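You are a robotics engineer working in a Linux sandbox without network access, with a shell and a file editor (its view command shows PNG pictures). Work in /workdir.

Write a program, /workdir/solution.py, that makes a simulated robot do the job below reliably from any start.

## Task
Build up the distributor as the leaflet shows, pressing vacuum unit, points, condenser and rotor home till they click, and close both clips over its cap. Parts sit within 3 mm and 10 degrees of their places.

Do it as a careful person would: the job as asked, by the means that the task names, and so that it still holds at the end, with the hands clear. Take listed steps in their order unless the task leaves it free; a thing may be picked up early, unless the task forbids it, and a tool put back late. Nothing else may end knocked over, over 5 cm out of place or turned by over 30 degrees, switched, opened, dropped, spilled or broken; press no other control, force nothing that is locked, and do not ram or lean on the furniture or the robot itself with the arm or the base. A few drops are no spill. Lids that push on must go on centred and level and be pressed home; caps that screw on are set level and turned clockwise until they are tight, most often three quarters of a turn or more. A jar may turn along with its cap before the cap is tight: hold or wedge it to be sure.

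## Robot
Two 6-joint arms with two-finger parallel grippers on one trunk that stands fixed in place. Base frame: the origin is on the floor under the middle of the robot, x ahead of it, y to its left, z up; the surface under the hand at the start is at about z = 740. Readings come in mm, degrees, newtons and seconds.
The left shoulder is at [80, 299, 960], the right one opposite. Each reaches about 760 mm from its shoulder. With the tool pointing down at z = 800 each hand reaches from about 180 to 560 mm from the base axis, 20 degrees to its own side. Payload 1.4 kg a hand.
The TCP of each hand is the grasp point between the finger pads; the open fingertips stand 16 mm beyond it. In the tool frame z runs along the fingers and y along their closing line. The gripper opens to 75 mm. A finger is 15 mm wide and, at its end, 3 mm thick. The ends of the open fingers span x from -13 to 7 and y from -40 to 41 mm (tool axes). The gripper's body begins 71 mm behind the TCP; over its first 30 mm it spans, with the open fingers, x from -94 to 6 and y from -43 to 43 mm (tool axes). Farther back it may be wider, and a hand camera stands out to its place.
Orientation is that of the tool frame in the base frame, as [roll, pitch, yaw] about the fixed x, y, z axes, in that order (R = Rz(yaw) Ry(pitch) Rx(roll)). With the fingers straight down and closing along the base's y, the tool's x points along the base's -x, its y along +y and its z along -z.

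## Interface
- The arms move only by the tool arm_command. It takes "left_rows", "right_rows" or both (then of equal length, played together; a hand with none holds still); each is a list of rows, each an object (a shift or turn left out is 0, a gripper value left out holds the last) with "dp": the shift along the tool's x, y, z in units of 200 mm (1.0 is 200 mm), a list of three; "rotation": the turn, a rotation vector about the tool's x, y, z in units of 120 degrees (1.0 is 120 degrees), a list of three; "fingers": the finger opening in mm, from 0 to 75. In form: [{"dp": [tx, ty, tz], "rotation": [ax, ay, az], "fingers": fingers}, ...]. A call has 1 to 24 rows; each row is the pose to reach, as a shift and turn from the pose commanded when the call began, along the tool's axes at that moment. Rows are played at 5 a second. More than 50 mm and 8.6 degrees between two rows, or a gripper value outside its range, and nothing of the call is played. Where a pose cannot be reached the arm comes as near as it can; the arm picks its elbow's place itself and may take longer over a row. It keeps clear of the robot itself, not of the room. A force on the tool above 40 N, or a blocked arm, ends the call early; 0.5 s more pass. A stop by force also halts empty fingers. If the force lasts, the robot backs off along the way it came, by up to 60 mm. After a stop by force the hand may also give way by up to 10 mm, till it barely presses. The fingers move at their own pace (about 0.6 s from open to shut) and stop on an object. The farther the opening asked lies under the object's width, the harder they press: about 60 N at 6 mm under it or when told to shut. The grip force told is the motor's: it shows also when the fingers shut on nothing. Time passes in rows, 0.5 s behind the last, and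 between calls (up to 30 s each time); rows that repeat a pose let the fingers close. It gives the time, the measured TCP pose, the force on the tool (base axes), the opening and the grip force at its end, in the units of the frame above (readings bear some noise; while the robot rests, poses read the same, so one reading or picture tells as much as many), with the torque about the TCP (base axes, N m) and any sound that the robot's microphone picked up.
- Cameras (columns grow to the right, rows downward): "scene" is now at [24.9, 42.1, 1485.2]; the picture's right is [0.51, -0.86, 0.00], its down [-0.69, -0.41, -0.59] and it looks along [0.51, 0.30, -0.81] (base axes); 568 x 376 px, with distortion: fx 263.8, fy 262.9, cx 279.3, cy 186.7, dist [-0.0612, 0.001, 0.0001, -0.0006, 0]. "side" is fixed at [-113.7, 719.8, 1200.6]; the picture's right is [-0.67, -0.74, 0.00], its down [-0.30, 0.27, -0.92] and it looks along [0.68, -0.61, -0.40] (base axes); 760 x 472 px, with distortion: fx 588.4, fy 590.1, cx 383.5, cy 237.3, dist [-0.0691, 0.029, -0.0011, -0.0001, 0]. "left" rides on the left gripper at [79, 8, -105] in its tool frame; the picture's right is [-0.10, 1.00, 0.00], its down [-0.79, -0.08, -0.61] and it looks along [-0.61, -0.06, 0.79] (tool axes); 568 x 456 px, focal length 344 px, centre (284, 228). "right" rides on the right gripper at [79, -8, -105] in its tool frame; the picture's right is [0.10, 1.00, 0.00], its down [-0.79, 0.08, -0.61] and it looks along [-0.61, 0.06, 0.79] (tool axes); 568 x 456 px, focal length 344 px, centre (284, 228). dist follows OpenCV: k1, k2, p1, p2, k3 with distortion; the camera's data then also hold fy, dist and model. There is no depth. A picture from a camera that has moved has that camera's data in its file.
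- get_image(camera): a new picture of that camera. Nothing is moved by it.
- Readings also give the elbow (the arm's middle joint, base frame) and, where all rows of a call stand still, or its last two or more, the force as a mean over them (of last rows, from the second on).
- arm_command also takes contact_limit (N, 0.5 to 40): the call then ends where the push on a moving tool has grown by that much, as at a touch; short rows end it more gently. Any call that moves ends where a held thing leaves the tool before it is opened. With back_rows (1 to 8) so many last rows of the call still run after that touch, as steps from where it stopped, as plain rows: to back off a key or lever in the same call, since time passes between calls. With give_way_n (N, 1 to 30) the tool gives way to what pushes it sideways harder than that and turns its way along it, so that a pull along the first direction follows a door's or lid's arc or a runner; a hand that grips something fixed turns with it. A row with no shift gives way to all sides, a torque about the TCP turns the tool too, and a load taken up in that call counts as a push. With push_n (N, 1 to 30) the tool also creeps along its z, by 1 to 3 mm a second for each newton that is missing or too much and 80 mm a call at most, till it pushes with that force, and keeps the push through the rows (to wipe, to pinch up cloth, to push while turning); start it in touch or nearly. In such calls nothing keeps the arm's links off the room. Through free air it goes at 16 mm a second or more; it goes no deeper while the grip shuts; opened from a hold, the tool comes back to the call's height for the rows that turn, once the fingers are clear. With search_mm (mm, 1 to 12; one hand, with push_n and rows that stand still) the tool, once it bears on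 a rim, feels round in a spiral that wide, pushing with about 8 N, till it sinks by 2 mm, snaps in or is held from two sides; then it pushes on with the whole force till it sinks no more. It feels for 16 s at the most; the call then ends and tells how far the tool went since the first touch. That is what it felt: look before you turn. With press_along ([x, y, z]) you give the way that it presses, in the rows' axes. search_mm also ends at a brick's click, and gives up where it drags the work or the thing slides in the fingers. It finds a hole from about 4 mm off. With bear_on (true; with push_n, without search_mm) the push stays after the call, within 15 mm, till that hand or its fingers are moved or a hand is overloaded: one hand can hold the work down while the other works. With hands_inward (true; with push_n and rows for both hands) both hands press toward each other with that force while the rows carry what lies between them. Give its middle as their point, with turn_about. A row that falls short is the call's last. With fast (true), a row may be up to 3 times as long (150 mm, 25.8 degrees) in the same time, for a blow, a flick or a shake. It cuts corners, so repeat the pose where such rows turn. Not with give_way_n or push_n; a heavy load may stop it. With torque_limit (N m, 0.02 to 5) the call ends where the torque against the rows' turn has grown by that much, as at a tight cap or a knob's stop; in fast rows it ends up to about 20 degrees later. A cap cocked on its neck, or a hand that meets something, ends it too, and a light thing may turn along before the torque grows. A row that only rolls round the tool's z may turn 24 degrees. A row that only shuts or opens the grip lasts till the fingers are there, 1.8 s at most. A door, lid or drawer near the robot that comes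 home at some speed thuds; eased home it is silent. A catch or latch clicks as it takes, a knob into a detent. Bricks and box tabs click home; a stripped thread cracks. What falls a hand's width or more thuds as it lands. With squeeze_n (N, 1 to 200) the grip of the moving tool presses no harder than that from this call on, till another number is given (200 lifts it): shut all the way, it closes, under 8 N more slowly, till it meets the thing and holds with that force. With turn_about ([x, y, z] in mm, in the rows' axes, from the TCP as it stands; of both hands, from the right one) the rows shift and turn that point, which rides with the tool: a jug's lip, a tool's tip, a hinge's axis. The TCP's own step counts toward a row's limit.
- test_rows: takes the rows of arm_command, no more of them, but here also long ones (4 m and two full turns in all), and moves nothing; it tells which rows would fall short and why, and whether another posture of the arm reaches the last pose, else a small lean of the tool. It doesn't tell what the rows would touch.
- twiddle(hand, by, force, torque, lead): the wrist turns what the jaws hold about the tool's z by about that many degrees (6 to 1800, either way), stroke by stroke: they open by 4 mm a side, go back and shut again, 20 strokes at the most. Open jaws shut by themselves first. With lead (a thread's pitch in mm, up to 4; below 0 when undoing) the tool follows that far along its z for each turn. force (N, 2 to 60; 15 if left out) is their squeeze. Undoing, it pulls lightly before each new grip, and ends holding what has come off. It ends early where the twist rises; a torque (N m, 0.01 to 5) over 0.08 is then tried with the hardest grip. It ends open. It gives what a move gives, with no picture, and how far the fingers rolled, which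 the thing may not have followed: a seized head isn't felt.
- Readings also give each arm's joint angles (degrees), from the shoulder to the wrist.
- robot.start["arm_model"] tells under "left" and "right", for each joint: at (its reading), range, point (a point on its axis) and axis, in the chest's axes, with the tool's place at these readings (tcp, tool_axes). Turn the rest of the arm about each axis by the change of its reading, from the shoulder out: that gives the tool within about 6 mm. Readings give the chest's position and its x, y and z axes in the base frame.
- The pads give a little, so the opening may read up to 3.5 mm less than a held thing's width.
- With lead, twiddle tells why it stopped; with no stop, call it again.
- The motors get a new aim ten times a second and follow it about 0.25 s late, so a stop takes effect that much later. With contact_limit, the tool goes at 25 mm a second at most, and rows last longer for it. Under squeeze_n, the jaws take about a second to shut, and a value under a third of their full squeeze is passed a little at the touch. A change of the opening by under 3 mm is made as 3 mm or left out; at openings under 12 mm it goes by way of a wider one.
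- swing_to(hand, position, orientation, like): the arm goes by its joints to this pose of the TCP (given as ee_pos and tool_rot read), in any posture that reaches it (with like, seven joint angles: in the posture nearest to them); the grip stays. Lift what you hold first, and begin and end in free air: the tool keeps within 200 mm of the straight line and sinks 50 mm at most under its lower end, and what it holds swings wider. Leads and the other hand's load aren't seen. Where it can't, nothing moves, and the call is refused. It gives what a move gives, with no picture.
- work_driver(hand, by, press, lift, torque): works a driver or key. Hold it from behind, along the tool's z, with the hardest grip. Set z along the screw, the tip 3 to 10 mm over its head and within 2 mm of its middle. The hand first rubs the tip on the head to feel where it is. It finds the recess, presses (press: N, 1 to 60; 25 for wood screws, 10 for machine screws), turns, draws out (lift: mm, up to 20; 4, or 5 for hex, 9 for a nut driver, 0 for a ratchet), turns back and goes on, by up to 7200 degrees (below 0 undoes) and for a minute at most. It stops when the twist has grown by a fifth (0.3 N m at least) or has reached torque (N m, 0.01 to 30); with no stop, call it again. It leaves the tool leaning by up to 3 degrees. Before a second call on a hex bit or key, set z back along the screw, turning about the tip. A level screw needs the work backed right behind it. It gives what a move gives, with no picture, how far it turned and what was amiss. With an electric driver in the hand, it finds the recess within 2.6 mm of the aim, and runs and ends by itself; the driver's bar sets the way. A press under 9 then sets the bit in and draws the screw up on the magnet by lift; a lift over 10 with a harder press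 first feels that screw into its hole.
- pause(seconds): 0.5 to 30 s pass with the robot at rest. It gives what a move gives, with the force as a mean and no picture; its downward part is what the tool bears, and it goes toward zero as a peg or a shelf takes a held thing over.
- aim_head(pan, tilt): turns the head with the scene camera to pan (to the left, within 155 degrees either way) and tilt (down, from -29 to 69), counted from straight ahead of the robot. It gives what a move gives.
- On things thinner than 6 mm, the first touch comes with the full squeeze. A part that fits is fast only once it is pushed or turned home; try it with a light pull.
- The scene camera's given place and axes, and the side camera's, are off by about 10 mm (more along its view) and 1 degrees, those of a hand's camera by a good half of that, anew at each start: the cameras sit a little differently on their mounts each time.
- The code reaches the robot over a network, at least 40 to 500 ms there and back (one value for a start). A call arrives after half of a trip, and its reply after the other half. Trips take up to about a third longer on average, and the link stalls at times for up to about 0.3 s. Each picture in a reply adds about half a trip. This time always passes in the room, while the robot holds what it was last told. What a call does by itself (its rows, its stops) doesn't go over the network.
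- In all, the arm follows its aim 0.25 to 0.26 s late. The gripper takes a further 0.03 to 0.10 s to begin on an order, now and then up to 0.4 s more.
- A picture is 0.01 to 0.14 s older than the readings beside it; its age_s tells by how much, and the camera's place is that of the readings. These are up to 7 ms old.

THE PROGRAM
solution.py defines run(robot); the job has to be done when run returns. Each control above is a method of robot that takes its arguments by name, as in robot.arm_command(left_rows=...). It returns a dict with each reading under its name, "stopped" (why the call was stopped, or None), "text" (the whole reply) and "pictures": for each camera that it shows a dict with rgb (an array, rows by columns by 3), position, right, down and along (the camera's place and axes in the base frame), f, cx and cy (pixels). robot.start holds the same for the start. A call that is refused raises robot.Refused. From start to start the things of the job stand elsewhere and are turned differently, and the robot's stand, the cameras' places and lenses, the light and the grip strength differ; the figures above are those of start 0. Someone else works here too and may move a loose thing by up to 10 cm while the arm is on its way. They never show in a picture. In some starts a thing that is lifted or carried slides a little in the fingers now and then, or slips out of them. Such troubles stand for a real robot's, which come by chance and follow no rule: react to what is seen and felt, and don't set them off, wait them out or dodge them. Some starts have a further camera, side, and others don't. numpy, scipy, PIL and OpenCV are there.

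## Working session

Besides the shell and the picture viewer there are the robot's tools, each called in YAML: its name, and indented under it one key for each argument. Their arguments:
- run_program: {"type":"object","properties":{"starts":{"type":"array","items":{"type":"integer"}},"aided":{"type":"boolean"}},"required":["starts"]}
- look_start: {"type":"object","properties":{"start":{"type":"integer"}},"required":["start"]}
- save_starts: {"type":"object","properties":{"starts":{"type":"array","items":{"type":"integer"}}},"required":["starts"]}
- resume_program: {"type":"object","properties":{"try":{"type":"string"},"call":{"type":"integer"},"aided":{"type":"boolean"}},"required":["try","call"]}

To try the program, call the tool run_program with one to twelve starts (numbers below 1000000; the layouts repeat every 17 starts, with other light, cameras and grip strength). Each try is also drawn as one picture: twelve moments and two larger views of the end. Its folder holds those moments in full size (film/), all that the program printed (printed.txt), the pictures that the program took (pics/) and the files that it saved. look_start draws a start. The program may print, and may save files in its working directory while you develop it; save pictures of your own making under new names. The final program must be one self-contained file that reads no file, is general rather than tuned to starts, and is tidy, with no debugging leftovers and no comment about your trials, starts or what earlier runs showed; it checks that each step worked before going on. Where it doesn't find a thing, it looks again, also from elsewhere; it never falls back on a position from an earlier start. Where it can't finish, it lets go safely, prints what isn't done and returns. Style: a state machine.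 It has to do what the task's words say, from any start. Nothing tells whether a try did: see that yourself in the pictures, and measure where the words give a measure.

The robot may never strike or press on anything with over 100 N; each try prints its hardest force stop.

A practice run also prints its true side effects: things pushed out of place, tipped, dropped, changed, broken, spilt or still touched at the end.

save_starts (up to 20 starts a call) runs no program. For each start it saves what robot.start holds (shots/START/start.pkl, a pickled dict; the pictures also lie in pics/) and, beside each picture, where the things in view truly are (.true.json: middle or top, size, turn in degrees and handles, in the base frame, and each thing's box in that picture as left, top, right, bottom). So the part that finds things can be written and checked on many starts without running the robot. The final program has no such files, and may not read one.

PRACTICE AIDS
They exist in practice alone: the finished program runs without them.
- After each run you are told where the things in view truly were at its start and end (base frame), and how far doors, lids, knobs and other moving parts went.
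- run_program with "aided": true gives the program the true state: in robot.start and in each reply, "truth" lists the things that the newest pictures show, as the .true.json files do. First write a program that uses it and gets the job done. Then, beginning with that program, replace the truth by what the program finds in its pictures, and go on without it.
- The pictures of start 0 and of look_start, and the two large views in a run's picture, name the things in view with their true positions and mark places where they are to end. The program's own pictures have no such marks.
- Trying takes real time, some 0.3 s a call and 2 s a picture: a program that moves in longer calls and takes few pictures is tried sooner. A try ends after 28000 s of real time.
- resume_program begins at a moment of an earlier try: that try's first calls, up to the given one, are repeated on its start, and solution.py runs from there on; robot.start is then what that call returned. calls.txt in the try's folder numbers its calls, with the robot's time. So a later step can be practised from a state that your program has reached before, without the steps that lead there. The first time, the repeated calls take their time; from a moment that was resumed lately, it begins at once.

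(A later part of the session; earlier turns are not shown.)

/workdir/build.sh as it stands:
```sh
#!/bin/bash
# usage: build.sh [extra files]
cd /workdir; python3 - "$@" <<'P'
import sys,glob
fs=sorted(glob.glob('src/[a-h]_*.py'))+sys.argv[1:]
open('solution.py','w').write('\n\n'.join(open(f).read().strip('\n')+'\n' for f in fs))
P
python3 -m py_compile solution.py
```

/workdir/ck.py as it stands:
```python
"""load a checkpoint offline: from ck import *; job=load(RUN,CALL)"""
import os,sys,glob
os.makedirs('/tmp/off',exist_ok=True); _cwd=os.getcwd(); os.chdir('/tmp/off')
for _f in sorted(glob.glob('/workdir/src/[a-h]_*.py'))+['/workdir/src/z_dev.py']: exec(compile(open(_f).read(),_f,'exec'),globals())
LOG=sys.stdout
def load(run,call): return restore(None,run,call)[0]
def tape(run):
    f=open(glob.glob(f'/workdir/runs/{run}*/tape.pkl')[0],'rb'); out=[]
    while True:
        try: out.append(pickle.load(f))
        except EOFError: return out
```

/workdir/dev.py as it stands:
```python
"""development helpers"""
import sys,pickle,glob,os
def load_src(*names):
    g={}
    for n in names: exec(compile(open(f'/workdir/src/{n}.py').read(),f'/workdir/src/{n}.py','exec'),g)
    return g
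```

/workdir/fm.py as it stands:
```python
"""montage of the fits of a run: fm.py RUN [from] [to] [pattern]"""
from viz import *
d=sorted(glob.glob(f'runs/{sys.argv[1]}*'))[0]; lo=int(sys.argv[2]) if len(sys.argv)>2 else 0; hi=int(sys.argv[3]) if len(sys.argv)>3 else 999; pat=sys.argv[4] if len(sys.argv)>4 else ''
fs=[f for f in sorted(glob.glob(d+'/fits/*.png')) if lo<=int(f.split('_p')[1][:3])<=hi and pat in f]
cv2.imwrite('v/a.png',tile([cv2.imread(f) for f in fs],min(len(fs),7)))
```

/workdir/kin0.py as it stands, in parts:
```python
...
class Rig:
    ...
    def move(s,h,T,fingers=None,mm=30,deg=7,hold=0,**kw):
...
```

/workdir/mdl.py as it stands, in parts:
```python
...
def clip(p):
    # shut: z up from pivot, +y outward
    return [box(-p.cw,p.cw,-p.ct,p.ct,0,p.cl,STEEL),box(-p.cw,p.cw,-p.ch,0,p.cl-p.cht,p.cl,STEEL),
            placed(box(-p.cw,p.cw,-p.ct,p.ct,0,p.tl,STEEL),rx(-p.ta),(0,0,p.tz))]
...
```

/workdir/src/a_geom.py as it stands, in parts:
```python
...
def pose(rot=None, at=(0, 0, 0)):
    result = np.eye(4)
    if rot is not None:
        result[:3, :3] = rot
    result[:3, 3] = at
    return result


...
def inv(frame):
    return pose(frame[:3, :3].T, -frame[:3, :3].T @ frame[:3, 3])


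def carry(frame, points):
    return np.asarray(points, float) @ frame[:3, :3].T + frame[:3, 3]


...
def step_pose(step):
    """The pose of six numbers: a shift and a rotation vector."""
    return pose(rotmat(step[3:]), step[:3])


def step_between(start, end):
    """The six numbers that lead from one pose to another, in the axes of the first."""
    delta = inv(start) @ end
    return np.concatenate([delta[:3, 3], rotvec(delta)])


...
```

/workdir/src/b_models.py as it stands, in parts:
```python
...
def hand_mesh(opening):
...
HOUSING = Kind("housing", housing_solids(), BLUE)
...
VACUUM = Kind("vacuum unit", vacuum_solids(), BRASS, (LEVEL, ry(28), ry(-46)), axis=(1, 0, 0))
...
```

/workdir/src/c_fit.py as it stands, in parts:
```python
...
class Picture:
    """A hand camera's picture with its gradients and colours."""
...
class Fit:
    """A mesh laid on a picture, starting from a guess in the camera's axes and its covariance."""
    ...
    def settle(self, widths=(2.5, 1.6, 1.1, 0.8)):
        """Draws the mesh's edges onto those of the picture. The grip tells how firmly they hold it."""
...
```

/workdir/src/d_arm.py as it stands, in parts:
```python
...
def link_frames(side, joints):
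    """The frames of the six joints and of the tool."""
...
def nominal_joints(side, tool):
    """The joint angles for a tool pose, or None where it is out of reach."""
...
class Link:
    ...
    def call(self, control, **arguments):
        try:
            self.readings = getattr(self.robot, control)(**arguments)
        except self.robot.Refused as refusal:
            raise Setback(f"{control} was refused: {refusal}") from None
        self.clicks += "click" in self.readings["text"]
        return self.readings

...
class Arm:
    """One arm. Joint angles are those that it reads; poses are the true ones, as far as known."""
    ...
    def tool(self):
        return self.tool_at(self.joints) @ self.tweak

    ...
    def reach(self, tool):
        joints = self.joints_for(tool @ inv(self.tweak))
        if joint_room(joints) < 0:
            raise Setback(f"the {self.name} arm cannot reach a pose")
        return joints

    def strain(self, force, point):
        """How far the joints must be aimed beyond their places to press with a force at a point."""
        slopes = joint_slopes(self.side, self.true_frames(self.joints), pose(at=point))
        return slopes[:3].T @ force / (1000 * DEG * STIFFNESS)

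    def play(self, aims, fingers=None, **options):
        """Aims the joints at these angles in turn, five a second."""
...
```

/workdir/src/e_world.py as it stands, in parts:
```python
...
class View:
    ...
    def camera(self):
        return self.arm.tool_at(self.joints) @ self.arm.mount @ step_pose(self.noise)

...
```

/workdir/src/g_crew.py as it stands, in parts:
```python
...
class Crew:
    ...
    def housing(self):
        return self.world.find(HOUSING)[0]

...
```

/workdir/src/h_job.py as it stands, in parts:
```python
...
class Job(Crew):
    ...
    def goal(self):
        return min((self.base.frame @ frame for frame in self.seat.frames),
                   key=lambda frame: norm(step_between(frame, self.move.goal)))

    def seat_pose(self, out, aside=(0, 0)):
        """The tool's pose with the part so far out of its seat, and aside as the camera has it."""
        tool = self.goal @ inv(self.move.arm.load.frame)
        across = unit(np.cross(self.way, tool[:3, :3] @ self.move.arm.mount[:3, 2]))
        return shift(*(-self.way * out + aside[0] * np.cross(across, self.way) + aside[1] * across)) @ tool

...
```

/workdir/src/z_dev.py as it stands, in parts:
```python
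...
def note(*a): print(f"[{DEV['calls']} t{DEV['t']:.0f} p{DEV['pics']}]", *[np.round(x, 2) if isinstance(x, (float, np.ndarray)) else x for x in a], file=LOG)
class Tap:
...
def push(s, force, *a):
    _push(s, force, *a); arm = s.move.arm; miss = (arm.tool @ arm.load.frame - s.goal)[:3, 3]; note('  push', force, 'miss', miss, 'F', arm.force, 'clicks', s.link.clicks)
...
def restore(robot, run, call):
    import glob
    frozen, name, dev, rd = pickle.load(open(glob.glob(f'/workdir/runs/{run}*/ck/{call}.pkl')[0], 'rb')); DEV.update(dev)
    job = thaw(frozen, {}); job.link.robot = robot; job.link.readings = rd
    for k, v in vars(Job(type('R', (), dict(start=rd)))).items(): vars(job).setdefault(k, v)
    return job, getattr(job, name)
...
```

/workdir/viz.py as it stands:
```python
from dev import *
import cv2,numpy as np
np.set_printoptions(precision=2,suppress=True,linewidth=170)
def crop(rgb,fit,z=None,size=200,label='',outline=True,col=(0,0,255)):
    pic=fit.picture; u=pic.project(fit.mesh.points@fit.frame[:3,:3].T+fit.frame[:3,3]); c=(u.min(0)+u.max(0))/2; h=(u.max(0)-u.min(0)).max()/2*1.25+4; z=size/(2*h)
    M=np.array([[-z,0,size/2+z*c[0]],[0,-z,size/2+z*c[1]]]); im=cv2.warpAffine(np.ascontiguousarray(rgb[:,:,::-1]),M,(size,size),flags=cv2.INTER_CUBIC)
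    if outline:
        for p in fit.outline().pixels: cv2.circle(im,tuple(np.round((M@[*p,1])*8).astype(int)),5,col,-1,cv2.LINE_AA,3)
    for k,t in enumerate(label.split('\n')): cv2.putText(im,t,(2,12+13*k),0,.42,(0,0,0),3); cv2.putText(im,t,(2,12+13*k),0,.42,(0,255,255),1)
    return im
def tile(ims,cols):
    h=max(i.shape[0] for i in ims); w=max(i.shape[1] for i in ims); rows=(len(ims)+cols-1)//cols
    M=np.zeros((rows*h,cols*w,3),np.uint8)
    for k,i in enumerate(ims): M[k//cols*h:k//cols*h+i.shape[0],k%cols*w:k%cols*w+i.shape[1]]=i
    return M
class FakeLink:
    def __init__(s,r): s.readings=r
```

```bash
cd /workdir && grep -v "saw . \(housing\|cap\|plate\)" runs/015_start4/log.txt | cut -c1-220 | tail -70; python3 fm.py 015 25 28
```

```text
[67 t177 p26]   push 3 miss [-14.97   2.24  -5.24] F [-3.9 -0.6 -0.4] clicks 0
[68 t177 p27]   held vacuum unit 0.41 0.59 1.00 vs prior [-0.08  0.1  -0.45  0.34 -1.28 -0.29] open 44.4
[68 t177 p27]   sight out 16.32 aside [-0.01  2.25 -6.03] rot [ 1.03  3.21 -0.52] F [-3.9 -0.6 -0.4] truth [([387.0, 28.0, 789.0], -91.0, 86)]
[69 t180 p27]   push 0 miss [-17.67   2.39  -6.6 ] F [-1.3 -0.6  0.4] clicks 0
[71 t183 p28]   held vacuum unit 0.41 0.60 1.00 vs prior [-0.11  0.11 -0.35  0.56 -1.04 -0.45] open 44.4
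[71 t183 p28]   sight out 18.64 aside [-0.01  3.23 -2.94] rot [0.41 0.64 0.56] F [ 2.1 -0.7 -1.4] truth [([387.0, 28.0, 790.0], -90.0, 89)]
[74 t193 p28]   push 3 miss [-14.93   3.53  -5.57] F [-6.9  1.5 -0.2] clicks 0
[75 t193 p29]   held vacuum unit 0.41 0.56 1.00 vs prior [-0.09  0.11 -0.43  0.43 -1.23 -0.37] open 44.4
[75 t193 p29]   sight out 16.51 aside [-0.01  2.13 -5.88] rot [ 1.33  3.   -0.78] F [-6.9  1.5 -0.2] truth [([387.0, 28.0, 789.0], -91.0, 87)]
[76 t195 p29]   push 0 miss [-17.49   2.36  -6.54] F [-2.4 -0.2 -0.5] clicks 0
[78 t199 p30]   held vacuum unit 0.41 0.59 1.00 vs prior [-0.11  0.1  -0.38  0.43 -1.15 -0.23] open 44.4
[78 t199 p30]   sight out 18.23 aside [-0.01  2.34 -3.56] rot [0.46 0.9  0.09] F [ 0.8 -0.4 -1. ] truth [([387.0, 28.0, 789.0], -90.0, 89)]
[81 t208 p30]   push 3 miss [-14.64   3.66  -6.81] F [-7.9  1.2 -1.4] clicks 0
[82 t208 p31]   held vacuum unit 0.42 0.60 1.00 vs prior [-0.15  0.09 -0.39  0.51 -1.32 -0.2 ] open 44.4
[82 t208 p31]   sight out 16.3 aside [-0.01  2.1  -7.28] rot [ 0.91  3.13 -0.86] F [-7.9  1.2 -1.4] truth [([387.0, 28.0, 787.0], -91.0, 86)]
[83 t211 p31]   push 0 miss [-17.56   2.18  -7.65] F [-2.8  0.4  0.3] clicks 0
[85 t214 p32]   held vacuum unit 0.41 0.57 1.00 vs prior [-0.11  0.1  -0.36  0.39 -1.03 -0.35] open 44.4
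[85 t214 p32]   sight out 17.99 aside [-0.01  2.71 -4.17] rot [0.48 0.66 0.43] F [ 2.  -1.7 -1.2] truth [([387.0, 28.0, 789.0], -90.0, 89)]
[88 t223 p32]   push 3 miss [-15.01   3.67  -4.45] F [-4.4  0.1 -1.4] clicks 0
[89 t223 p33]   held vacuum unit 0.41 0.57 1.00 vs prior [-0.13  0.1  -0.38  0.31 -1.17 -0.31] open 44.4
[89 t223 p33]   sight out 16.49 aside [-0.01  2.35 -5.  ] rot [ 1.18  3.26 -0.74] F [-4.4  0.1 -1.4] truth [([387.0, 28.0, 790.0], -91.0, 86)]
[90 t226 p33]   push 0 miss [-17.48   2.58  -5.75] F [-3.6  1.   0.3] clicks 0
[92 t229 p34]   held vacuum unit 0.41 0.58 1.00 vs prior [-0.12  0.11 -0.32  0.45 -1.03 -0.43] open 44.4
[92 t229 p34]   sight out 18.6 aside [-0.    2.58 -2.95] rot [0.48 0.59 0.35] F [ 0.9 -1.7 -0.6] truth [([387.0, 28.0, 790.0], -90.0, 89)]
[95 t239 p34]   push 3 miss [-14.67   2.58  -5.85] F [-5.8 -0.1 -1.5] clicks 0
[96 t239 p35]   held vacuum unit 0.41 0.63 1.00 vs prior [-0.11  0.12 -0.4   0.4  -1.21 -0.31] open 44.4
[96 t239 p35]   sight out 16.24 aside [-0.01  1.21 -6.24] rot [ 0.78  3.16 -1.  ] F [-5.8 -0.1 -1.5] truth [([387.0, 27.0, 789.0], -91.0, 86)]
[97 t241 p35]   push 0 miss [-17.28   1.58  -6.49] F [-2.5 -0.6  0.5] clicks 0
[99 t245 p36]   held vacuum unit 0.41 0.59 1.00 vs prior [-0.11  0.09 -0.35  0.43 -1.06 -0.21] open 44.4
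[99 t245 p36]   sight out 17.84 aside [-0.01  3.22 -4.09] rot [0.79 0.87 0.2 ] F [ 1.5 -0.8 -0.6] truth [([387.0, 29.0, 789.0], -90.0, 89)]
[102 t254 p36]   push 3 miss [-14.87   3.6   -6.75] F [-5.6 -1.2 -1.5] clicks 0
[103 t254 p37]   held vacuum unit 0.42 0.61 1.00 vs prior [-0.14  0.09 -0.38  0.51 -1.29 -0.21] open 44.4
[103 t254 p37]   sight out 16.4 aside [-0.01  2.21 -7.14] rot [ 1.17  3.17 -0.73] F [-5.6 -1.2 -1.5] truth [([387.0, 28.0, 787.0], -91.0, 86)]
[104 t257 p37]   push 0 miss [-17.65   2.35  -7.58] F [-2.1 -1.1  0.1] clicks 0
[106 t260 p38]   held vacuum unit 0.42 0.58 1.00 vs prior [-0.1   0.08 -0.36  0.51 -1.12 -0.13] open 44.4
[106 t260 p38]   sight out 18.94 aside [-0.01  3.37 -3.56] rot [0.66 0.44 0.04] F [ 1.8 -0.5 -1.2] truth [([387.0, 29.0, 789.0], -90.0, 89)]
[109 t270 p38]   push 3 miss [-14.84   2.23  -7.05] F [-6.5 -0.2 -0.6] clicks 0
[110 t270 p39]   held vacuum unit 0.42 0.62 1.00 vs prior [-0.08  0.1  -0.46  0.49 -1.29 -0.2 ] open 44.4
[110 t270 p39]   sight out 16.42 aside [-0.01  0.68 -7.29] rot [ 0.95  3.08 -0.92] F [-6.5 -0.2 -0.6] truth [([387.0, 26.0, 787.0], -91.0, 86)]
[111 t272 p39]   push 0 miss [-17.67   0.9   -8.08] F [-4.1  0.4  0.2] clicks 0
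[113 t276 p40]   held vacuum unit 0.41 0.60 1.00 vs prior [-0.08  0.08 -0.39  0.35 -1.18 -0.08] open 44.4
[113 t276 p40]   sight out 18.38 aside [-0.01  2.74 -4.05] rot [0.83 0.62 0.36] F [ 1.4 -1.2 -2.4] truth [([387.0, 28.0, 789.0], -90.0, 89)]
[116 t286 p40]   push 3 miss [-3.28  1.63  2.85] F [-5.3 -0.6 -1.4] clicks 0
[117 t286 p41]   held vacuum unit 0.42 0.69 1.00 vs prior [-0.15  0.13 -0.35  0.16  1.83 -0.44] open 44.5
[117 t286 p41]   sight out 4.79 aside [0.   0.47 0.56] rot [0.2  3.86 0.2 ] F [-5.3 -0.6 -1.4] truth [([399.0, 25.0, 796.0], -90.0, 86)]
[117 t286 p41] STATE press 
[118 t289 p41]   push 6 miss [-2.74  0.22  0.77] F [-7.  -1.2  1.8] clicks 0
[119 t291 p41]   push 10 miss [-1.43  0.04  1.26] F [-10.   -1.3  -1.2] clicks 0
[120 t293 p41]   push 14 miss [-0.17  0.05  1.66] F [-14.9   0.5  -1.6] clicks 0
[121 t296 p41] TEXT stopped in row 8 (left hand): the arm was blocked; the commanded pose is now the measured one ['heard: snap', 'stops so far: 1', 'stopped in row 8 (left hand): the arm was blocked; the commanded pose 
[121 t296 p41] Traceback (most recent call last):
  File "solution.py", line 2024, in run
    describe(job, state); checkpoint(job, state); state = state()
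                                                          ~~~~~^^
  File "solution.py", line 1898, in press
    self.push(force)
    ~~~~~~~~~^^^^^^^
  File "solution.py", line 1973, in push
    _push(s, force, *a); arm = s.move.arm; miss = (arm.tool @ arm.load.frame - s.goal)[:3, 3]; note('  push', force, 'miss', miss, 'F', arm.force, 'clicks', s.link.clicks)
    ~~~~~^^^^^^^^^^^^^^
  File "solution.py", line 1877, in push
    arm.bear(arm.reach(self.seat_pose(self.seat.let_go, aside)), strain)
    ~~~~~~~~^^^^^^^^^^^^^^^^^^^^^^^^^^^^^^^^^^^^^^^^^^^^^^^^^^^^^^^^^^^^
  File "solution.py", line 910, in bear
    self.play(np.linspace(self.aim, aim, min(math.ceil(np.abs(aim - self.aim).max() / 0.7), 12) + 2)[1:])
    ~~~~~~~~~^^^^^^^^^^^^^^^^^^^^^^^^^^^^^^^^^^^^^^^^^^^^^^^^^^^^^^^^^^^^^^^^^^^^^^^^^^^^^^^^^^^^^^^^^^^^
  File "solution.py", line 867, in play
    raise Setback(f"the {self.name} arm was stopped: {reply['stopped']}")
<run_path>.Setback: the left arm was stopped: stopped in row 8 (left hand): the arm was blocked; the commanded pose is now the measured one
```

View /workdir/v/a.png

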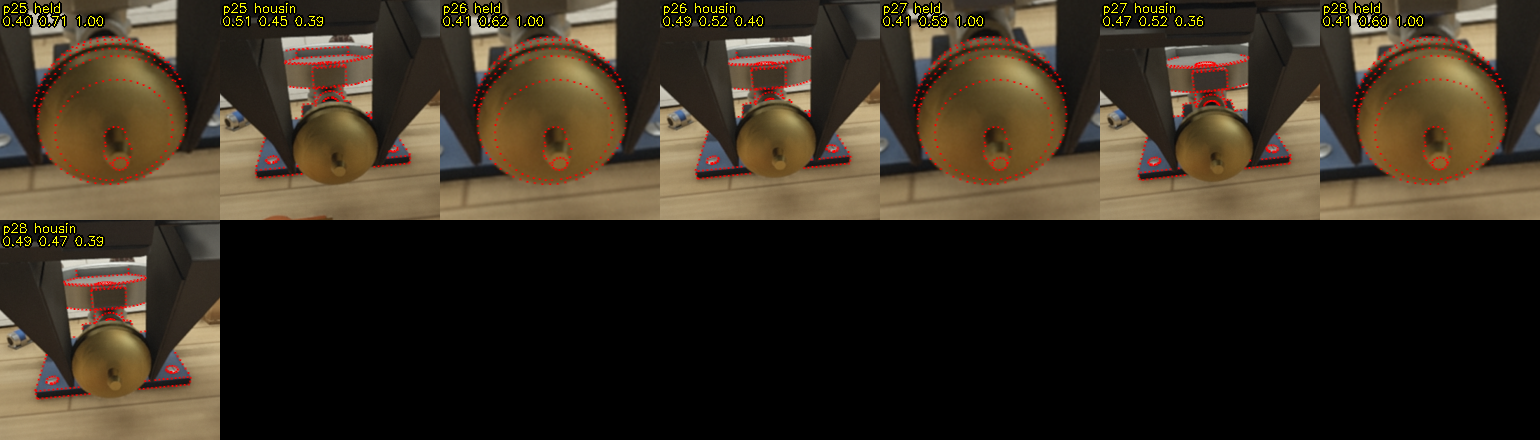

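```bash
cd /workdir && cat > lag.py <<'P'
from ck import *
def lags(runs,hand,lo=0,hi=9999):
    side=1 if hand=='left' else -1; T=[]
    for r in runs: T+=tape(r)[1:]
    cmd=None; L=type('L',(),{})(); prev=None; out=[]
    for n,(name,k,r) in enumerate(T,1):
        if name=='get_image': continue
        L.readings=r; a=Arm(L,hand)
        if name=='swing_to' and k['hand']==hand: cmd=pose(Rotation.from_euler('xyz',k['orientation'],degrees=True).as_matrix(),k['position'])
        elif name=='arm_command' and hand+'_rows' in k and cmd is not None:
            w=k[hand+'_rows'][-1]; cmd=cmd@step_pose(np.r_[np.array(w['dp'])*200,np.array(w['rotation'])*120])
        else: continue
        q=a.joints; aim=nominal_joints(side,cmd)
        if lo<=n<=hi and aim is not None: out.append((n,len(k.get(hand+'_rows',[])),q,q-prev if prev is not None else 0*q,aim-q,a.force,link_frames(side,q)[6][:3,3]-cmd[:3,3]))
        prev=q
    return out
if __name__=='__main__':
    for n,rows,q,dq,lag,F,d in lags(sys.argv[1].split(','),sys.argv[2],int(sys.argv[3]),int(sys.argv[4])): print(n,rows,'dq',dq.round(1),'lag',lag,'d',d.round(1))
    print(q)
P
python3 lag.py 014,015 left 44 82; python3 lag.py 014,015 left 114 121; python3 - <<'P'
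from ck import *
job=load('015',117); print(job.arms[0].lead)
print(tape('015')[-1][2]['text'])
P
```

```text
47 13 dq [ 40.1  11.8  -3.7 -17.2  -8.8   2.7] lag [ 0.34  0.58 -0.67 -0.15 -0.25  0.11] d [-3.4  2.8 -0.4]
49 17 dq [-30.6 -10.    6.3  16.    7.9  33.8] lag [-0.1  -0.38  0.47  0.11  0.17  0.38] d [2.5 0.6 0.5]
51 18 dq [ 45.2  29.6   3.9 -53.2  15.6  32.9] lag [ 0.32  0.36  0.7  -0.7   0.35  0.58] d [2.8 0.2 4.4]
52 4 dq [ 0.  -0.   0.4 -0.5 -0.   0.3] lag [ 0.29  0.39  0.3  -0.24  0.39  0.29] d [2.  0.1 3.1]
54 11 dq [-0.7  6.5  0.7 -5.7 -1.5 -0.4] lag [-0.25  0.44  0.5  -0.38 -0.22 -0.11] d [ 3.  -2.1  4.1]
56 13 dq [-0.3  3.   1.1 -3.8  0.   0. ] lag [-0.29  0.49  0.29 -0.36 -0.29 -0.09] d [ 2.  -1.7  3.6]
57 4 dq [ 0.   0.   0.  -0.  -0.1 -0. ] lag [-0.29  0.48  0.29 -0.35 -0.23 -0.05] d [ 1.9 -1.9  3.5]
58 8 dq [-0.2 -1.6 -0.5  2.7 -0.2 -0. ] lag [-0.05 -1.06 -0.37  0.09 -0.01 -0.01] d [-5.6  1.8 -7.3]
59 5 dq [ 0.2 -4.4 -1.5  6.3 -0.   0.2] lag [ 0.04 -0.91 -0.67  0.44 -0.04 -0.14] d [-4.9  2.2 -7.5]
61 17 dq [ 23.1  12.2 -18.2   6.2   2.1   4.2] lag [ 0.19  0.46  0.22 -0.5   0.77  0.27] d [-0.1 -1.   3.6]
63 14 dq [-1.4  2.8 -4.5  2.4 -0.6 -0.9] lag [-0.28  0.41 -0.61  0.27 -0.39 -0.21] d [-1.8  0.2  0.5]
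65 14 dq [-0.7  0.8 -1.4  1.3 -0.7 -0.4] lag [-0.43  0.29 -0.69 -0.74  0.12 -0.22] d [-7.4  1.6 -1.2]
66 11 dq [-0.3  1.2 -2.2  2.6 -0.8 -0.8] lag [-0.97  0.39 -0.79 -3.12  1.33 -0.23] d [-20.1   2.4  -1.9]
67 6 dq [-0.2 -0.1 -0.1 -0.1 -0.3  0.3] lag [-1.36 -0.86 -1.3  -6.13  3.49 -0.22] d [-40.9   7.3 -16.2]
69 6 dq [ 0.1 -0.   0.2  0.  -0.1 -0.3] lag [-0.69 -0.03 -0.56 -2.79  1.34 -0.21] d [-17.6   3.   -3.8]
70 14 dq [ 1.  -2.   3.6 -3.7  1.9  1.7] lag [ 0.11 -1.08  0.32 -0.78  0.23 -0.  ] d [-3.1  3.  -6.6]
72 17 dq [-0.4  0.9 -1.5  1.3 -0.3 -0.8] lag [-0.38  0.29 -0.63 -1.6   0.37 -0.55] d [-10.    3.2  -1.3]
73 13 dq [-0.4  1.1 -2.   2.2 -1.  -1. ] lag [-0.83  0.45 -0.95 -3.01  1.24 -0.45] d [-19.6   3.6  -2.1]
74 6 dq [-0.1  0.1 -0.3  0.2 -0.1  0.1] lag [-1.35 -0.92 -1.28 -6.3   3.2  -0.18] d [-40.8   8.7 -16.7]
76 7 dq [-0.  -0.   0.1  0.  -0.2 -0.2] lag [-0.77 -0.06 -0.55 -2.76  1.11 -0.07] d [-17.4   3.1  -3.9]
77 14 dq [ 0.7 -1.8  3.3 -3.5  1.1  1.5] lag [ 0.33 -1.31  0.7  -0.99  0.8   0.33] d [-2.6  2.6 -6.9]
79 17 dq [-0.3  0.8 -1.2  1.2  0.1 -0.3] lag [-0.38  0.27 -0.47 -1.95  0.37 -0.54] d [-10.4   3.5  -0.9]
80 14 dq [-0.5  1.1 -1.8  1.9 -1.4 -1. ] lag [-0.74  0.47 -0.95 -3.03  0.82 -0.36] d [-18.5   5.1  -1.9]
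81 6 dq [-0.1  0.  -0.2  0.  -0.1  0. ] lag [-1.19 -0.86 -1.38 -6.16  3.46 -0.04] d [-40.6   9.  -16.7]
[ 40.77  39.76  95.48  33.2  102.58  38.19]
114 17 dq [-0.4  0.  -1.1  0.7 -0.7 -0.6] lag [-0.5  -0.78 -0.64 -0.94 -0.13 -0.57] d [-9.9  3.8 -8.7]
115 12 dq [-0.5  1.  -2.4  2.8 -1.  -0.9] lag [-0.82  0.75 -0.54 -2.37  0.8  -0.51] d [-14.    0.4   2. ]
116 7 dq [-0.5 -0.  -0.1 -1.6  0.7 -0.2] lag [-0.89 -0.59 -1.04 -4.52  2.5  -0.09] d [-29.7   6.2 -12.7]
118 13 dq [ 0.5 -0.9  2.6 -3.8  1.8  0.1] lag [-1.41 -1.33 -0.83 -8.59  4.7  -0.45] d [-48.9   8.5 -24.3]
119 7 dq [-0.  -0.2  0.5 -0.9  0.2  0.1] lag [ -2.18  -1.49  -2.15 -11.75   6.92  -0.5 ] d [-72.1  10.6 -39.1]
120 7 dq [-0.1  0.  -0.1 -0.1  0.1 -0.1] lag [ -2.91  -1.9   -2.87 -15.82   9.24  -0.4 ] d [-94.9  11.9 -56.1]
121 8 dq [ 0.  -0.   0.1  0.6 -0.5  0.2] lag [ -3.71  -2.26  -3.8  -20.69  12.17  -0.57] d [-121.3   12.5  -76.1]
[ 40.81  37.8   98.3   27.63 104.99  38.4 ]
[[ 0.22  0.5   0.34  0.26  0.35  0.3 ]
 [-0.27 -0.7  -0.42 -0.33 -0.33 -0.22]]
t: 296.0
left_ee_pos: [396.0, 31.8, 792.0]
left_tool_rot: [178.7, 21.9, 179.5]
left_wrist_force: [-0.6, -2.1, -2.9]
left_wrist_torque: [0.8, 0.2, 0.03]
left_opening: 44.4
left_finger_force: 59.5
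left_joint angles: [40.8, 37.8, 0.0, 98.3, 27.6, 105.0, 38.4]
left_elbow: [198.1, 181.2, 1168.9]
right_ee_pos: [197.6, -419.1, 981.0]
right_tool_rot: [-180.0, 0.2, -179.8]
right_wrist_force: [0.1, 0.3, 0.3]
right_wrist_torque: [0.03, -0.01, 0.01]
right_opening: 75.0
right_finger_force: 0.0
right_joint angles: [-33.3, -12.2, 0.0, 115.2, 76.9, 89.9, -33.5]
right_elbow: [29.9, -280.1, 1217.9]
left joints allow a turn about the tool's z of: [160.0, -80.0]
chest position: [0.3, -0.2, 960.1]
chest axes: [[1.0, 0.0, -0.0001], [0.0, 1.0, 0.0001], [0.0001, -0.0001, 1.0]]
head pan, tilt: [-7.0, 61.3]
heard: snap
stops so far: 1
stopped in row 8 (left hand): the arm was blocked; the commanded pose is now the measured one
```

```bash
cd /workdir && head -12 runs/015_start4/log.txt | cut -c1-200; cat > exp/e9.py <<'P'
def run(robot):
    tap = Tap(robot); job, state = restore(tap, '015', 117); arm = job.move.arm
    try:
        for f in (6, 10, 12, 14, 15, 16, 17, 18, 19, 20, 21, 22, 23, 24, 26, 28, 30): job.push(f); note(arm.aim - arm.joints)
    except Setback as e: note(e)
    way = arm.tool[:3, :3].T @ job.way
    for n in (10, 20, 30, 30):
        r = job.link.call('arm_command', left_rows=[{}] * 12, push_n=n, press_along=way.tolist())
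        note('push_n', n, arm.force, arm.tool[:3, 3], [l for l in r['text'].split('\n') if not l.startswith(('left_', 'right', 't:', 'chest', 'head'))])
P
./build.sh src/z_dev.py exp/e9.py
```

```text
[60 t0 p24] STATE line_up vacuum unit left tilt 23/24 w45.6 cost 1.2 final True from [396.83 192.05 762.13] to [434.84  26.46 794.04]
[62 t165 p25]   held vacuum unit 0.40 0.71 1.00 vs prior [-0.19  0.11 -0.29  0.5  -1.27 -0.55] open 44.4
[62 t165 p25]   saw l housing 0.51 0.45 0.39 at [465.63  26.48 782.01] miss [ 1.61 -1.64 -0.59 -0.17 -0.08 -0.02] noise [ 0.03  0.03 -0.11  0.02  0.03  0.03]
[62 t165 p25]   sight out 32.92 aside [-0.    1.97 -0.1 ] rot [-0.04 -0.58 -0.44] F [-0.5  0.2  0.2] truth [([372.0, 27.0, 792.0], -91.0, 90)]
[63 t169 p25] STATE insert 
[64 t169 p26]   held vacuum unit 0.41 0.62 1.00 vs prior [-0.09  0.09 -0.41  0.37 -1.25 -0.25] open 44.4
[64 t169 p26]   saw l housing 0.49 0.52 0.40 at [465.63  26.48 782.01] miss [ 0.99  1.38  0.2  -0.02 -0.15  0.21] noise [-0.41 -0.09 -0.31  0.06 -0.14  0.03]
[64 t169 p26]   sight out 19.24 aside [-0.    0.2  -2.64] rot [ 0.55  0.36 -0.4 ] F [-1.7  0.4 -0.4] truth [([385.0, 25.0, 790.0], -90.0, 89)]
[67 t177 p26]   push 3 miss [-14.97   2.24  -5.24] F [-3.9 -0.6 -0.4] clicks 0
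[68 t177 p27]   held vacuum unit 0.41 0.59 1.00 vs prior [-0.08  0.1  -0.45  0.34 -1.28 -0.29] open 44.4
[68 t177 p27]   saw l housing 0.47 0.52 0.36 at [465.63  26.48 782.01] miss [ 2.27  0.95  1.1  -0.17 -0.23  0.24] noise [-0.43 -0.63 -0.57  0.2  -0.13  0.06]
[68 t177 p27]   sight out 16.32 aside [-0.01  2.25 -6.03] rot [ 1.03  3.21 -0.52] F [-3.9 -0.6 -0.4] truth [([387.0, 28.0, 789.0], -91.0, 86)]
```

resume_program:
  try: "015_start4"
  call: 117

```text
start 4: the program ran to its end; ended at 307 s after 8 calls; force stops 0; side effects: distributor vacuum is still touched; picture: runs/016_start4/film.png
truly, at the start (base frame, mm): breaker plate middle [256.0, 61.0, 749.0], turned 56.0 degrees; distributor shaft middle [355.0, -79.0, 762.0], turned 32.0 degrees; advance weight middle [384.0, -300.0, 744.0], turned 70.0 degrees; advance weight middle [406.0, -226.0, 744.0], turned -147.0 degrees; distributor cap middle [649.0, -316.0, 790.0], turned 119.0 degrees; vacuum unit middle [395.0, 190.0, 763.0], turned -72.0 degrees; breaker points middle [419.0, 285.0, 747.0], turned 0.0 degrees; condenser middle [521.0, 125.0, 748.0], turned 48.0 degrees; rotor middle [343.0, 54.0, 749.0], turned -88.0 degrees; right spring clip middle [463.0, -56.0, 812.0], turned to 75.0 degrees (shut 0.0, open 75.0); left spring clip middle [463.0, 107.0, 812.0], turned to 75.0 degrees (shut 0.0, open 75.0); distributor leaflet middle [682.0, 48.0, 873.0], turned -85.0 degrees
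truly, at the end (base frame, mm): breaker plate middle [256.0, 61.0, 749.0], turned 56.0 degrees; distributor shaft middle [355.0, -79.0, 762.0], turned 32.0 degrees; advance weight middle [384.0, -300.0, 744.0], turned 70.0 degrees; advance weight middle [406.0, -226.0, 744.0], turned -147.0 degrees; distributor cap middle [649.0, -316.0, 790.0], turned 119.0 degrees; vacuum unit middle [398.0, 26.0, 797.0], turned -93.0 degrees; breaker points middle [419.0, 285.0, 747.0], turned 0.0 degrees; condenser middle [521.0, 125.0, 748.0], turned 48.0 degrees; rotor middle [343.0, 54.0, 749.0], turned -88.0 degrees; left spring clip middle [463.0, 107.0, 812.0], turned to 75.0 degrees (shut 0.0, open 75.0); right spring clip middle [463.0, -56.0, 812.0], turned to 75.0 degrees (shut 0.0, open 75.0); distributor leaflet middle [682.0, 48.0, 873.0], turned -85.0 degrees; brass thrust washer middle [348.0, -585.0, 744.0], turned -90.0 degrees; zinc anode middle [348.0, -660.0, 747.0], turned -90.0 degrees; new propeller middle [473.0, -650.0, 757.0], turned -90.0 degrees
truly, parts that move: right spring clip turns from 0 (shut) to 75 (open) degrees: 75 at the start, 75 to 75 on the way, 75 at the end; left spring clip turns from 0 (shut) to 75 (open) degrees: 75 at the start, 75 to 75 on the way, 75 at the end
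```

```bash
cd /workdir && cut -c1-420 runs/016_start4/log.txt
```

```text
[118 t289 p41]   push 6 miss [-2.72  0.03  0.83] F [-7.4 -0.6  1.3] clicks 0
[118 t289 p41] [-1.32 -1.34 -0.74 -8.7   4.99 -0.45]
[119 t291 p41]   push 10 miss [-1.55  0.15  1.33] F [-9.2 -0.5  0.2] clicks 0
[119 t291 p41] [ -2.11  -1.5   -2.04 -11.97   7.11  -0.55]
[120 t292 p41]   push 12 miss [-0.57  0.11  1.53] F [-13.3  -0.4  -0.3] clicks 0
[120 t292 p41] [ -2.44  -1.73  -2.36 -13.97   8.3   -0.28]
[121 t295 p41] TEXT stopped in row 5 (left hand): the arm was blocked; the commanded pose is now the measured one ['stops so far: 1', 'stopped in row 5 (left hand): the arm was blocked; the commanded pose is now the measured one']
[121 t295 p41] the left arm was stopped: stopped in row 5 (left hand): the arm was blocked; the commanded pose is now the measured one
[122 t298 p41] push_n 10 [-7.33  1.75  1.77] [394.26  27.75 797.58] ["left joints allow a turn about the tool's z of: [160.0, -80.0]", 'stops so far: 1']
[123 t301 p41] push_n 20 [-16.13   2.41   6.21] [396.36  28.41 799.76] ["left joints allow a turn about the tool's z of: [150.0, -80.0]", 'stops so far: 1']
[124 t304 p41] push_n 30 [-28.56   4.41   8.37] [395.68  27.71 802.5 ] ["left joints allow a turn about the tool's z of: [150.0, -90.0]", 'stops so far: 1']
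[125 t307 p41] push_n 30 [-32.41   4.84   9.09] [395.5   27.77 804.55] ["left joints allow a turn about the tool's z of: [150.0, -90.0]", 'stops so far: 1']
```

```bash
cd /workdir && python3 - <<'P'
from ck import *
for n,k,r in tape('016')[1:]: print(r['left_ee_pos'],r['left_tool_rot'],r['left_joint angles'],r['left_wrist_force'],r.get('left_mean force'),r['left_wrist_torque'],r['left_opening'],r['left_finger_force'])
P
ls runs/016_start4/film
```

```text
[396.9, 31.1, 792.8] [178.7, 21.8, 179.4] [40.8, 38.0, 0.0, 97.7, 28.1, 104.9, 38.2] [-7.4, -0.6, 1.3] None [-0.03, -0.12, 0.07] 44.4 59.8
[398.1, 31.1, 792.8] [178.9, 22.4, 179.6] [40.8, 37.8, 0.0, 98.2, 27.3, 105.2, 38.3] [-9.2, -0.5, 0.2] None [-0.03, -0.06, 0.05] 44.4 59.6
[399.1, 31.1, 792.9] [178.8, 22.5, 179.4] [40.7, 37.8, 0.0, 98.1, 27.2, 105.2, 38.1] [-13.3, -0.4, -0.3] None [-0.05, -0.04, 0.02] 44.4 60.3
[382.3, 36.0, 790.1] [178.1, 18.3, 178.2] [40.8, 37.8, 0.0, 98.3, 30.7, 102.9, 37.9] [-2.1, -0.1, -1.1] None [-0.01, 0.08, 0.0] 44.5 59.3
[396.1, 32.7, 792.6] [177.7, 16.3, 177.7] [39.5, 41.2, 0.0, 91.4, 35.6, 101.6, 36.3] [-9.1, 1.1, 3.1] [-7.33, 1.75, 1.77] [-0.02, -0.23, 0.12] 44.4 59.9
[397.7, 33.3, 796.5] [176.6, 8.2, 176.9] [37.9, 47.1, 0.0, 79.7, 48.3, 97.5, 34.7] [-19.1, 1.9, 7.1] [-16.13, 2.41, 6.21] [-0.17, -1.01, 0.46] 44.4 59.6
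[396.5, 32.6, 801.0] [175.0, 0.9, 178.4] [36.8, 54.0, 0.0, 66.8, 61.4, 94.5, 35.4] [-29.0, 3.6, 8.4] [-28.56, 4.41, 8.37] [-0.46, -2.19, 0.78] 44.7 60.0
[396.2, 32.6, 804.0] [174.4, -3.0, 178.5] [36.3, 58.0, 0.0, 59.4, 68.2, 92.9, 34.8] [-32.3, 2.7, 8.8] [-32.41, 4.84, 9.09] [-0.27, -1.99, 0.83] 44.8 60.6
00_160s.png
01_173s.png
02_183s.png
03_193s.png
04_203s.png
05_214s.png
06_239s.png
07_253s.png
08_268s.png
09_283s.png
10_301s.png
11_307s.png
```

View /workdir/runs/016_start4/film.png

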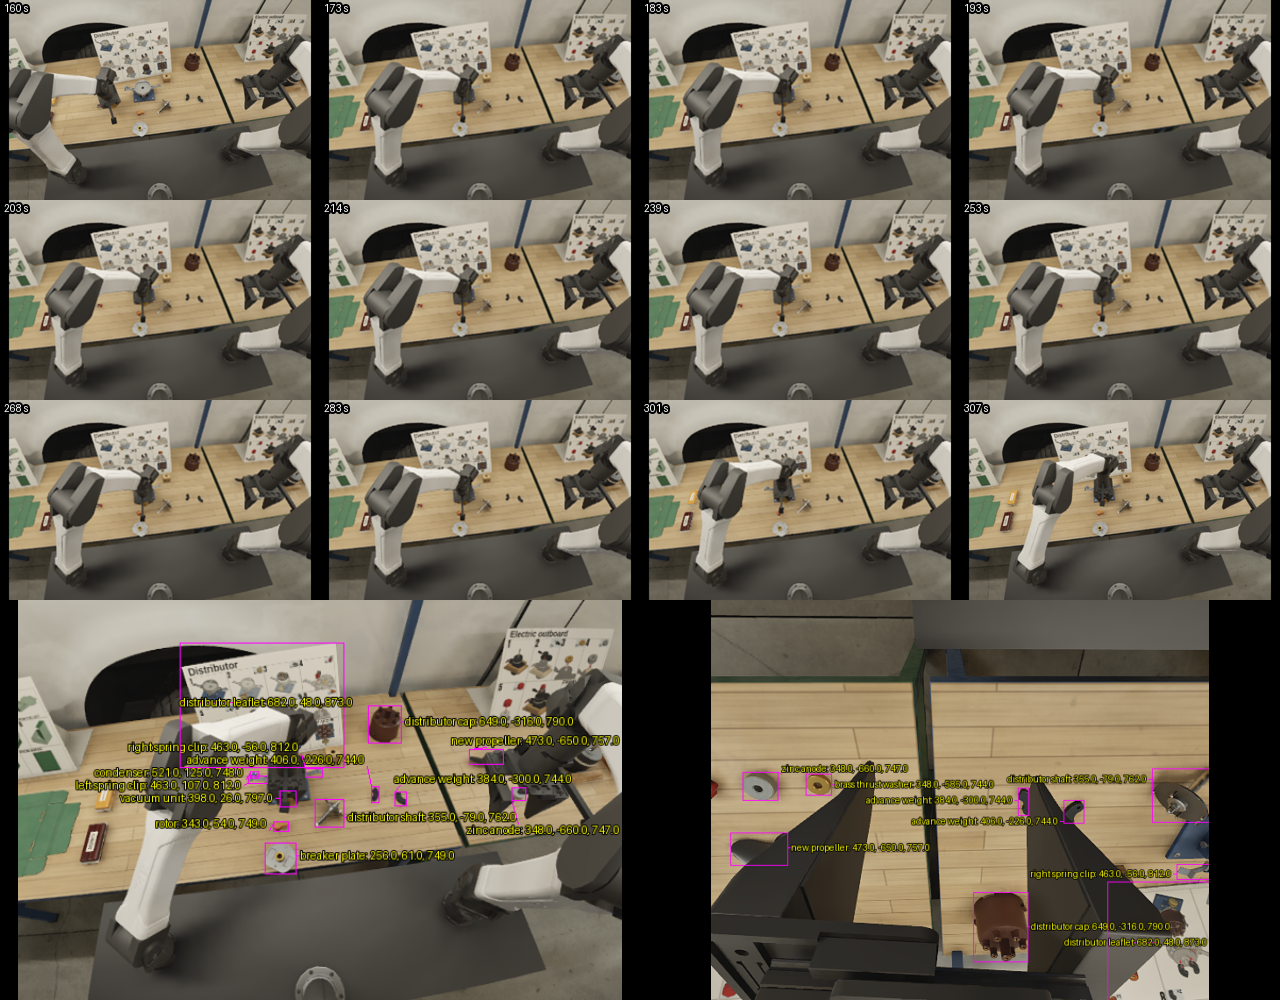

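```bash
cd /workdir && cat > exp/e9.py <<'P'
def run(robot):
    tap = Tap(robot); job, state = restore(tap, '015', 117); arm = job.move.arm
    def aim(f):
        s = arm.strain(f * job.way, job.goal[:3, 3]); return arm.reach(job.seat_pose(0)) + s + np.clip(2 * s, arm.lead[1], arm.lead[0])
    def rep(t): r = job.link.readings; note(t, r['left_ee_pos'], r['left_tool_rot'], r['left_wrist_force'], r['left_wrist_torque'])
    job.push(6)
    try:
        for top in (14, 18, 24, 30):
            arm.play([aim(f) for f in [*np.linspace(6, top, 7)[1:], top, top, top, *np.linspace(top, 6, 7)[1:]]]); rep(top)
    except Setback as e: note(e); rep('x')
    job.push(6)
    way = arm.tool[:3, :3].T @ job.way
    for f in (10, 14, 18, 22, 26, 30):
        way = link_frames(1, arm.aim)[6][:3, :3].T @ job.way
        arm.play(np.linspace(arm.aim, aim(f), 6)[1:], push_n=f, press_along=way.tolist()); rep(('n', f))
P
./build.sh src/z_dev.py exp/e9.py
```

```text
(no output)
```

resume_program:
  try: "015_start4"
  call: 117

```text
start 4: the program crashed; ended at 313 s after 10 calls; force stops 0; side effects: distributor vacuum is still touched; picture: runs/017_start4/film.png
truly, at the start (base frame, mm): breaker plate middle [256.0, 61.0, 749.0], turned 56.0 degrees; distributor shaft middle [355.0, -79.0, 762.0], turned 32.0 degrees; advance weight middle [384.0, -300.0, 744.0], turned 70.0 degrees; advance weight middle [406.0, -226.0, 744.0], turned -147.0 degrees; distributor cap middle [649.0, -316.0, 790.0], turned 119.0 degrees; vacuum unit middle [395.0, 190.0, 763.0], turned -72.0 degrees; breaker points middle [419.0, 285.0, 747.0], turned 0.0 degrees; condenser middle [521.0, 125.0, 748.0], turned 48.0 degrees; rotor middle [343.0, 54.0, 749.0], turned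 -88.0 degrees; right spring clip middle [463.0, -56.0, 812.0], turned to 75.0 degrees (shut 0.0, open 75.0); left spring clip middle [463.0, 107.0, 812.0], turned to 75.0 degrees (shut 0.0, open 75.0); distributor leaflet middle [682.0, 48.0, 873.0], turned -85.0 degrees
truly, at the end (base frame, mm): breaker plate middle [256.0, 61.0, 749.0], turned 56.0 degrees; distributor shaft middle [355.0, -79.0, 762.0], turned 32.0 degrees; advance weight middle [384.0, -300.0, 744.0], turned 70.0 degrees; advance weight middle [406.0, -226.0, 744.0], turned -147.0 degrees; distributor cap middle [649.0, -316.0, 790.0], turned 119.0 degrees; vacuum unit middle [401.0, 25.0, 794.0], turned -90.0 degrees; breaker points middle [419.0, 285.0, 747.0], turned 0.0 degrees; condenser middle [521.0, 125.0, 748.0], turned 48.0 degrees; rotor middle [343.0, 54.0, 749.0], turned -88.0 degrees; left spring clip middle [463.0, 107.0, 812.0], turned to 75.0 degrees (shut 0.0, open 75.0); right spring clip middle [463.0, -56.0, 812.0], turned to 75.0 degrees (shut 0.0, open 75.0); distributor leaflet middle [682.0, 48.0, 873.0], turned -85.0 degrees; brass thrust washer middle [348.0, -585.0, 744.0], turned -90.0 degrees; zinc anode middle [348.0, -660.0, 747.0], turned -90.0 degrees; new propeller middle [473.0, -650.0, 757.0], turned -90.0 degrees
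truly, parts that move: right spring clip turns from 0 (shut) to 75 (open) degrees: 75 at the start, 75 to 75 on the way, 75 at the end; left spring clip turns from 0 (shut) to 75 (open) degrees: 75 at the start, 75 to 75 on the way, 75 at the end
Traceback (most recent call last):
  File "solution.py", line 2031, in run
    arm.play(np.linspace(arm.aim, aim(f), 6)[1:], push_n=f, press_along=way.tolist()); rep(('n', f))
    ~~~~~~~~^^^^^^^^^^^^^^^^^^^^^^^^^^^^^^^^^^^^^^^^^^^^^^^^^^^^^^^^^^^^^^^^^^^^^^^^^
  File "solution.py", line 867, in play
    raise Setback(f"the {self.name} arm was stopped: {reply['stopped']}")
<run_path>.Setback: the left arm was stopped: stopped in row 5 (left hand): the arm was blocked; the commanded pose is now the measured one
```

```bash
cd /workdir && cut -c1-260 runs/017_start4/log.txt
```

```text
[118 t289 p41]   push 6 miss [-2.76  0.15  1.14] F [-6.5 -1.8 -0.2] clicks 0
[119 t293 p41] 14 [396.9, 31.6, 792.5] [178.7, 22.3, 179.1] [-7.3, -0.8, 0.3] [-0.04, -0.12, 0.08]
[120 t296 p41] TEXT None ['heard: snap']
[120 t296 p41] 18 [398.0, 31.1, 792.1] [178.9, 22.6, 179.7] [-8.4, 0.5, -0.4] [-0.08, -0.19, 0.14]
[121 t300 p41] 24 [398.0, 31.0, 792.1] [179.0, 22.7, 179.8] [-7.8, 1.0, -1.3] [-0.04, -0.23, 0.15]
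[122 t302 p41] TEXT stopped in row 9 (left hand): the arm was blocked; the commanded pose is now the measured one ['stops so far: 1', 'stopped in row 9 (left hand): the arm was blocked; the commanded pose is now the measured one']
[122 t302 p41] the left arm was stopped: stopped in row 9 (left hand): the arm was blocked; the commanded pose is now the measured one
[122 t302 p41] x [396.2, 31.8, 791.9] [179.2, 21.7, 179.8] [-0.9, -1.9, -3.8] [0.45, 0.09, -0.05]
[123 t306 p41]   push 6 miss [-1.97  0.1   0.31] F [-8.1  2.5  2.2] clicks 0
[124 t307 p41] ('n', 10) [399.2, 31.0, 792.0] [179.3, 22.4, -179.8] [-13.0, 2.4, 2.5] [-0.08, 0.11, 0.02]
[125 t309 p41] ('n', 14) [400.3, 30.4, 792.2] [179.2, 22.3, -179.7] [-19.3, 3.6, 1.4] [-0.54, -0.2, 0.0]
[126 t310 p41] ('n', 18) [401.7, 30.5, 792.4] [179.3, 22.5, -179.4] [-22.4, 4.1, 2.7] [-0.5, -0.11, 0.01]
[127 t313 p41] TEXT stopped in row 5 (left hand): the arm was blocked; the commanded pose is now the measured one ['stops so far: 2', 'stopped in row 5 (left hand): the arm was blocked; the commanded pose is now the measured one']
```

```bash
cd /workdir && cat > t16.py <<'P'
from ck import *
from viz import crop,tile
job=load('015',117); arm=job.move.arm; W=job.world
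T=tape('015'); print([k for k in T[-1][2] if not k.startswith(('left','right'))], T[-1][2].get('heard'))
pics=[r for n,k,r in T if n=='get_image']; ims=[]
for i in (0,1,3,16):
    r=pics[i]; job.link.readings=r if 'left_ee_pos' in r else job.link.readings
    d=r['pictures']['left']; pic=Picture(d); v=[v for v in W.views][-17+i]; v.picture=pic; v.hand=hand_mesh(44.4); v.noise=np.zeros(6)
    L=arm.load; g=inv(arm.mount)@L.frame; big=np.diag([5,5,5,5,5,5.])**2
    fv=Fit(pic,VACUUM.mesh,g,big,[(v.hand,inv(arm.mount))]).settle().settle((1.1,.8,.8))
    fh=Fit(pic,HOUSING.mesh,inv(v.camera)@job.housing.frame,big,[(v.hand,inv(arm.mount)),(VACUUM.mesh,fv.frame)]).settle().settle((1.1,.8,.8))
    tr=[t for t in (r['truth']['things'] if isinstance(r['truth'],dict) else r['truth']) if t['name']=='vacuum unit'][0]
    print(i,'free rel',carry(inv(fh.frame)@fv.frame,VACUUM.mesh.middle),'model housing',carry(inv(job.housing.frame)@v.camera@fv.frame,VACUUM.mesh.middle),'truth',np.array(tr['centre'])-[463,25,740],'depth',carry(fv.frame,VACUUM.mesh.middle),carry(g,VACUUM.mesh.middle),'hmiss',step_between(fh.guess,fh.frame),np.sqrt(np.diag(np.linalg.inv(fh.grip))))
    if i==1: ims+=[crop(d['rgb'],fv,size=700),crop(d['rgb'],fh,size=700)]
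print(tr)
cv2.imwrite('/workdir/v/a.png',tile(ims,2))
P
python3 t16.py
```

```text
['stopped', 'text', 't', 'chest position', 'chest axes', 'head pan, tilt', 'heard', 'stops so far', 'stopped in row 8 (left hand)', 'truth'] snap
0 free rel [-95.23   1.34  53.88] model housing [-96.22   1.67  53.31] truth [-91.   2.  52.] depth [  2.04   3.17 140.77] [  2.05   2.77 140.77] hmiss [-1.06 -0.66 -0.63 -0.15  0.05 -0.52] [0.34 0.2  0.13 0.12 0.11 0.24]
1 free rel [-81.84  -0.7   51.91] model housing [-81.87   0.96  51.34] truth [-78.   0.  50.] depth [  2.03   3.15 140.63] [  2.05   2.77 140.77] hmiss [ 0.06  1.01 -0.43 -0.21 -0.1  -0.32] [0.28 0.17 0.15 0.11 0.12 0.2 ]
3 free rel [-80.2    2.45  51.57] model housing [-81.47   2.19  51.27] truth [-76.   3.  50.] depth [  2.01   3.11 140.7 ] [  2.05   2.77 140.77] hmiss [-1.09 -1.21  0.02 -0.25 -0.22 -0.52] [0.27 0.18 0.14 0.11 0.12 0.2 ]
16 free rel [-67.14  -0.12  58.05] model housing [-65.92   1.21  56.8 ] truth [-64.   0.  56.] depth [  2.06   2.76 140.8 ] [  2.05   2.77 140.77] hmiss [ 2.13  1.03 -0.16 -0.27 -0.92 -0.02] [0.2  0.14 0.09 0.1  0.08 0.16]
{'name': 'vacuum unit', 'centre': [399.0, 25.0, 796.0], 'size': [45.0, 45.0, 63.0], 'yaw': -90.0, 'tilt': 86, 'foot_top_z': [771.0, 821.0]}
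```

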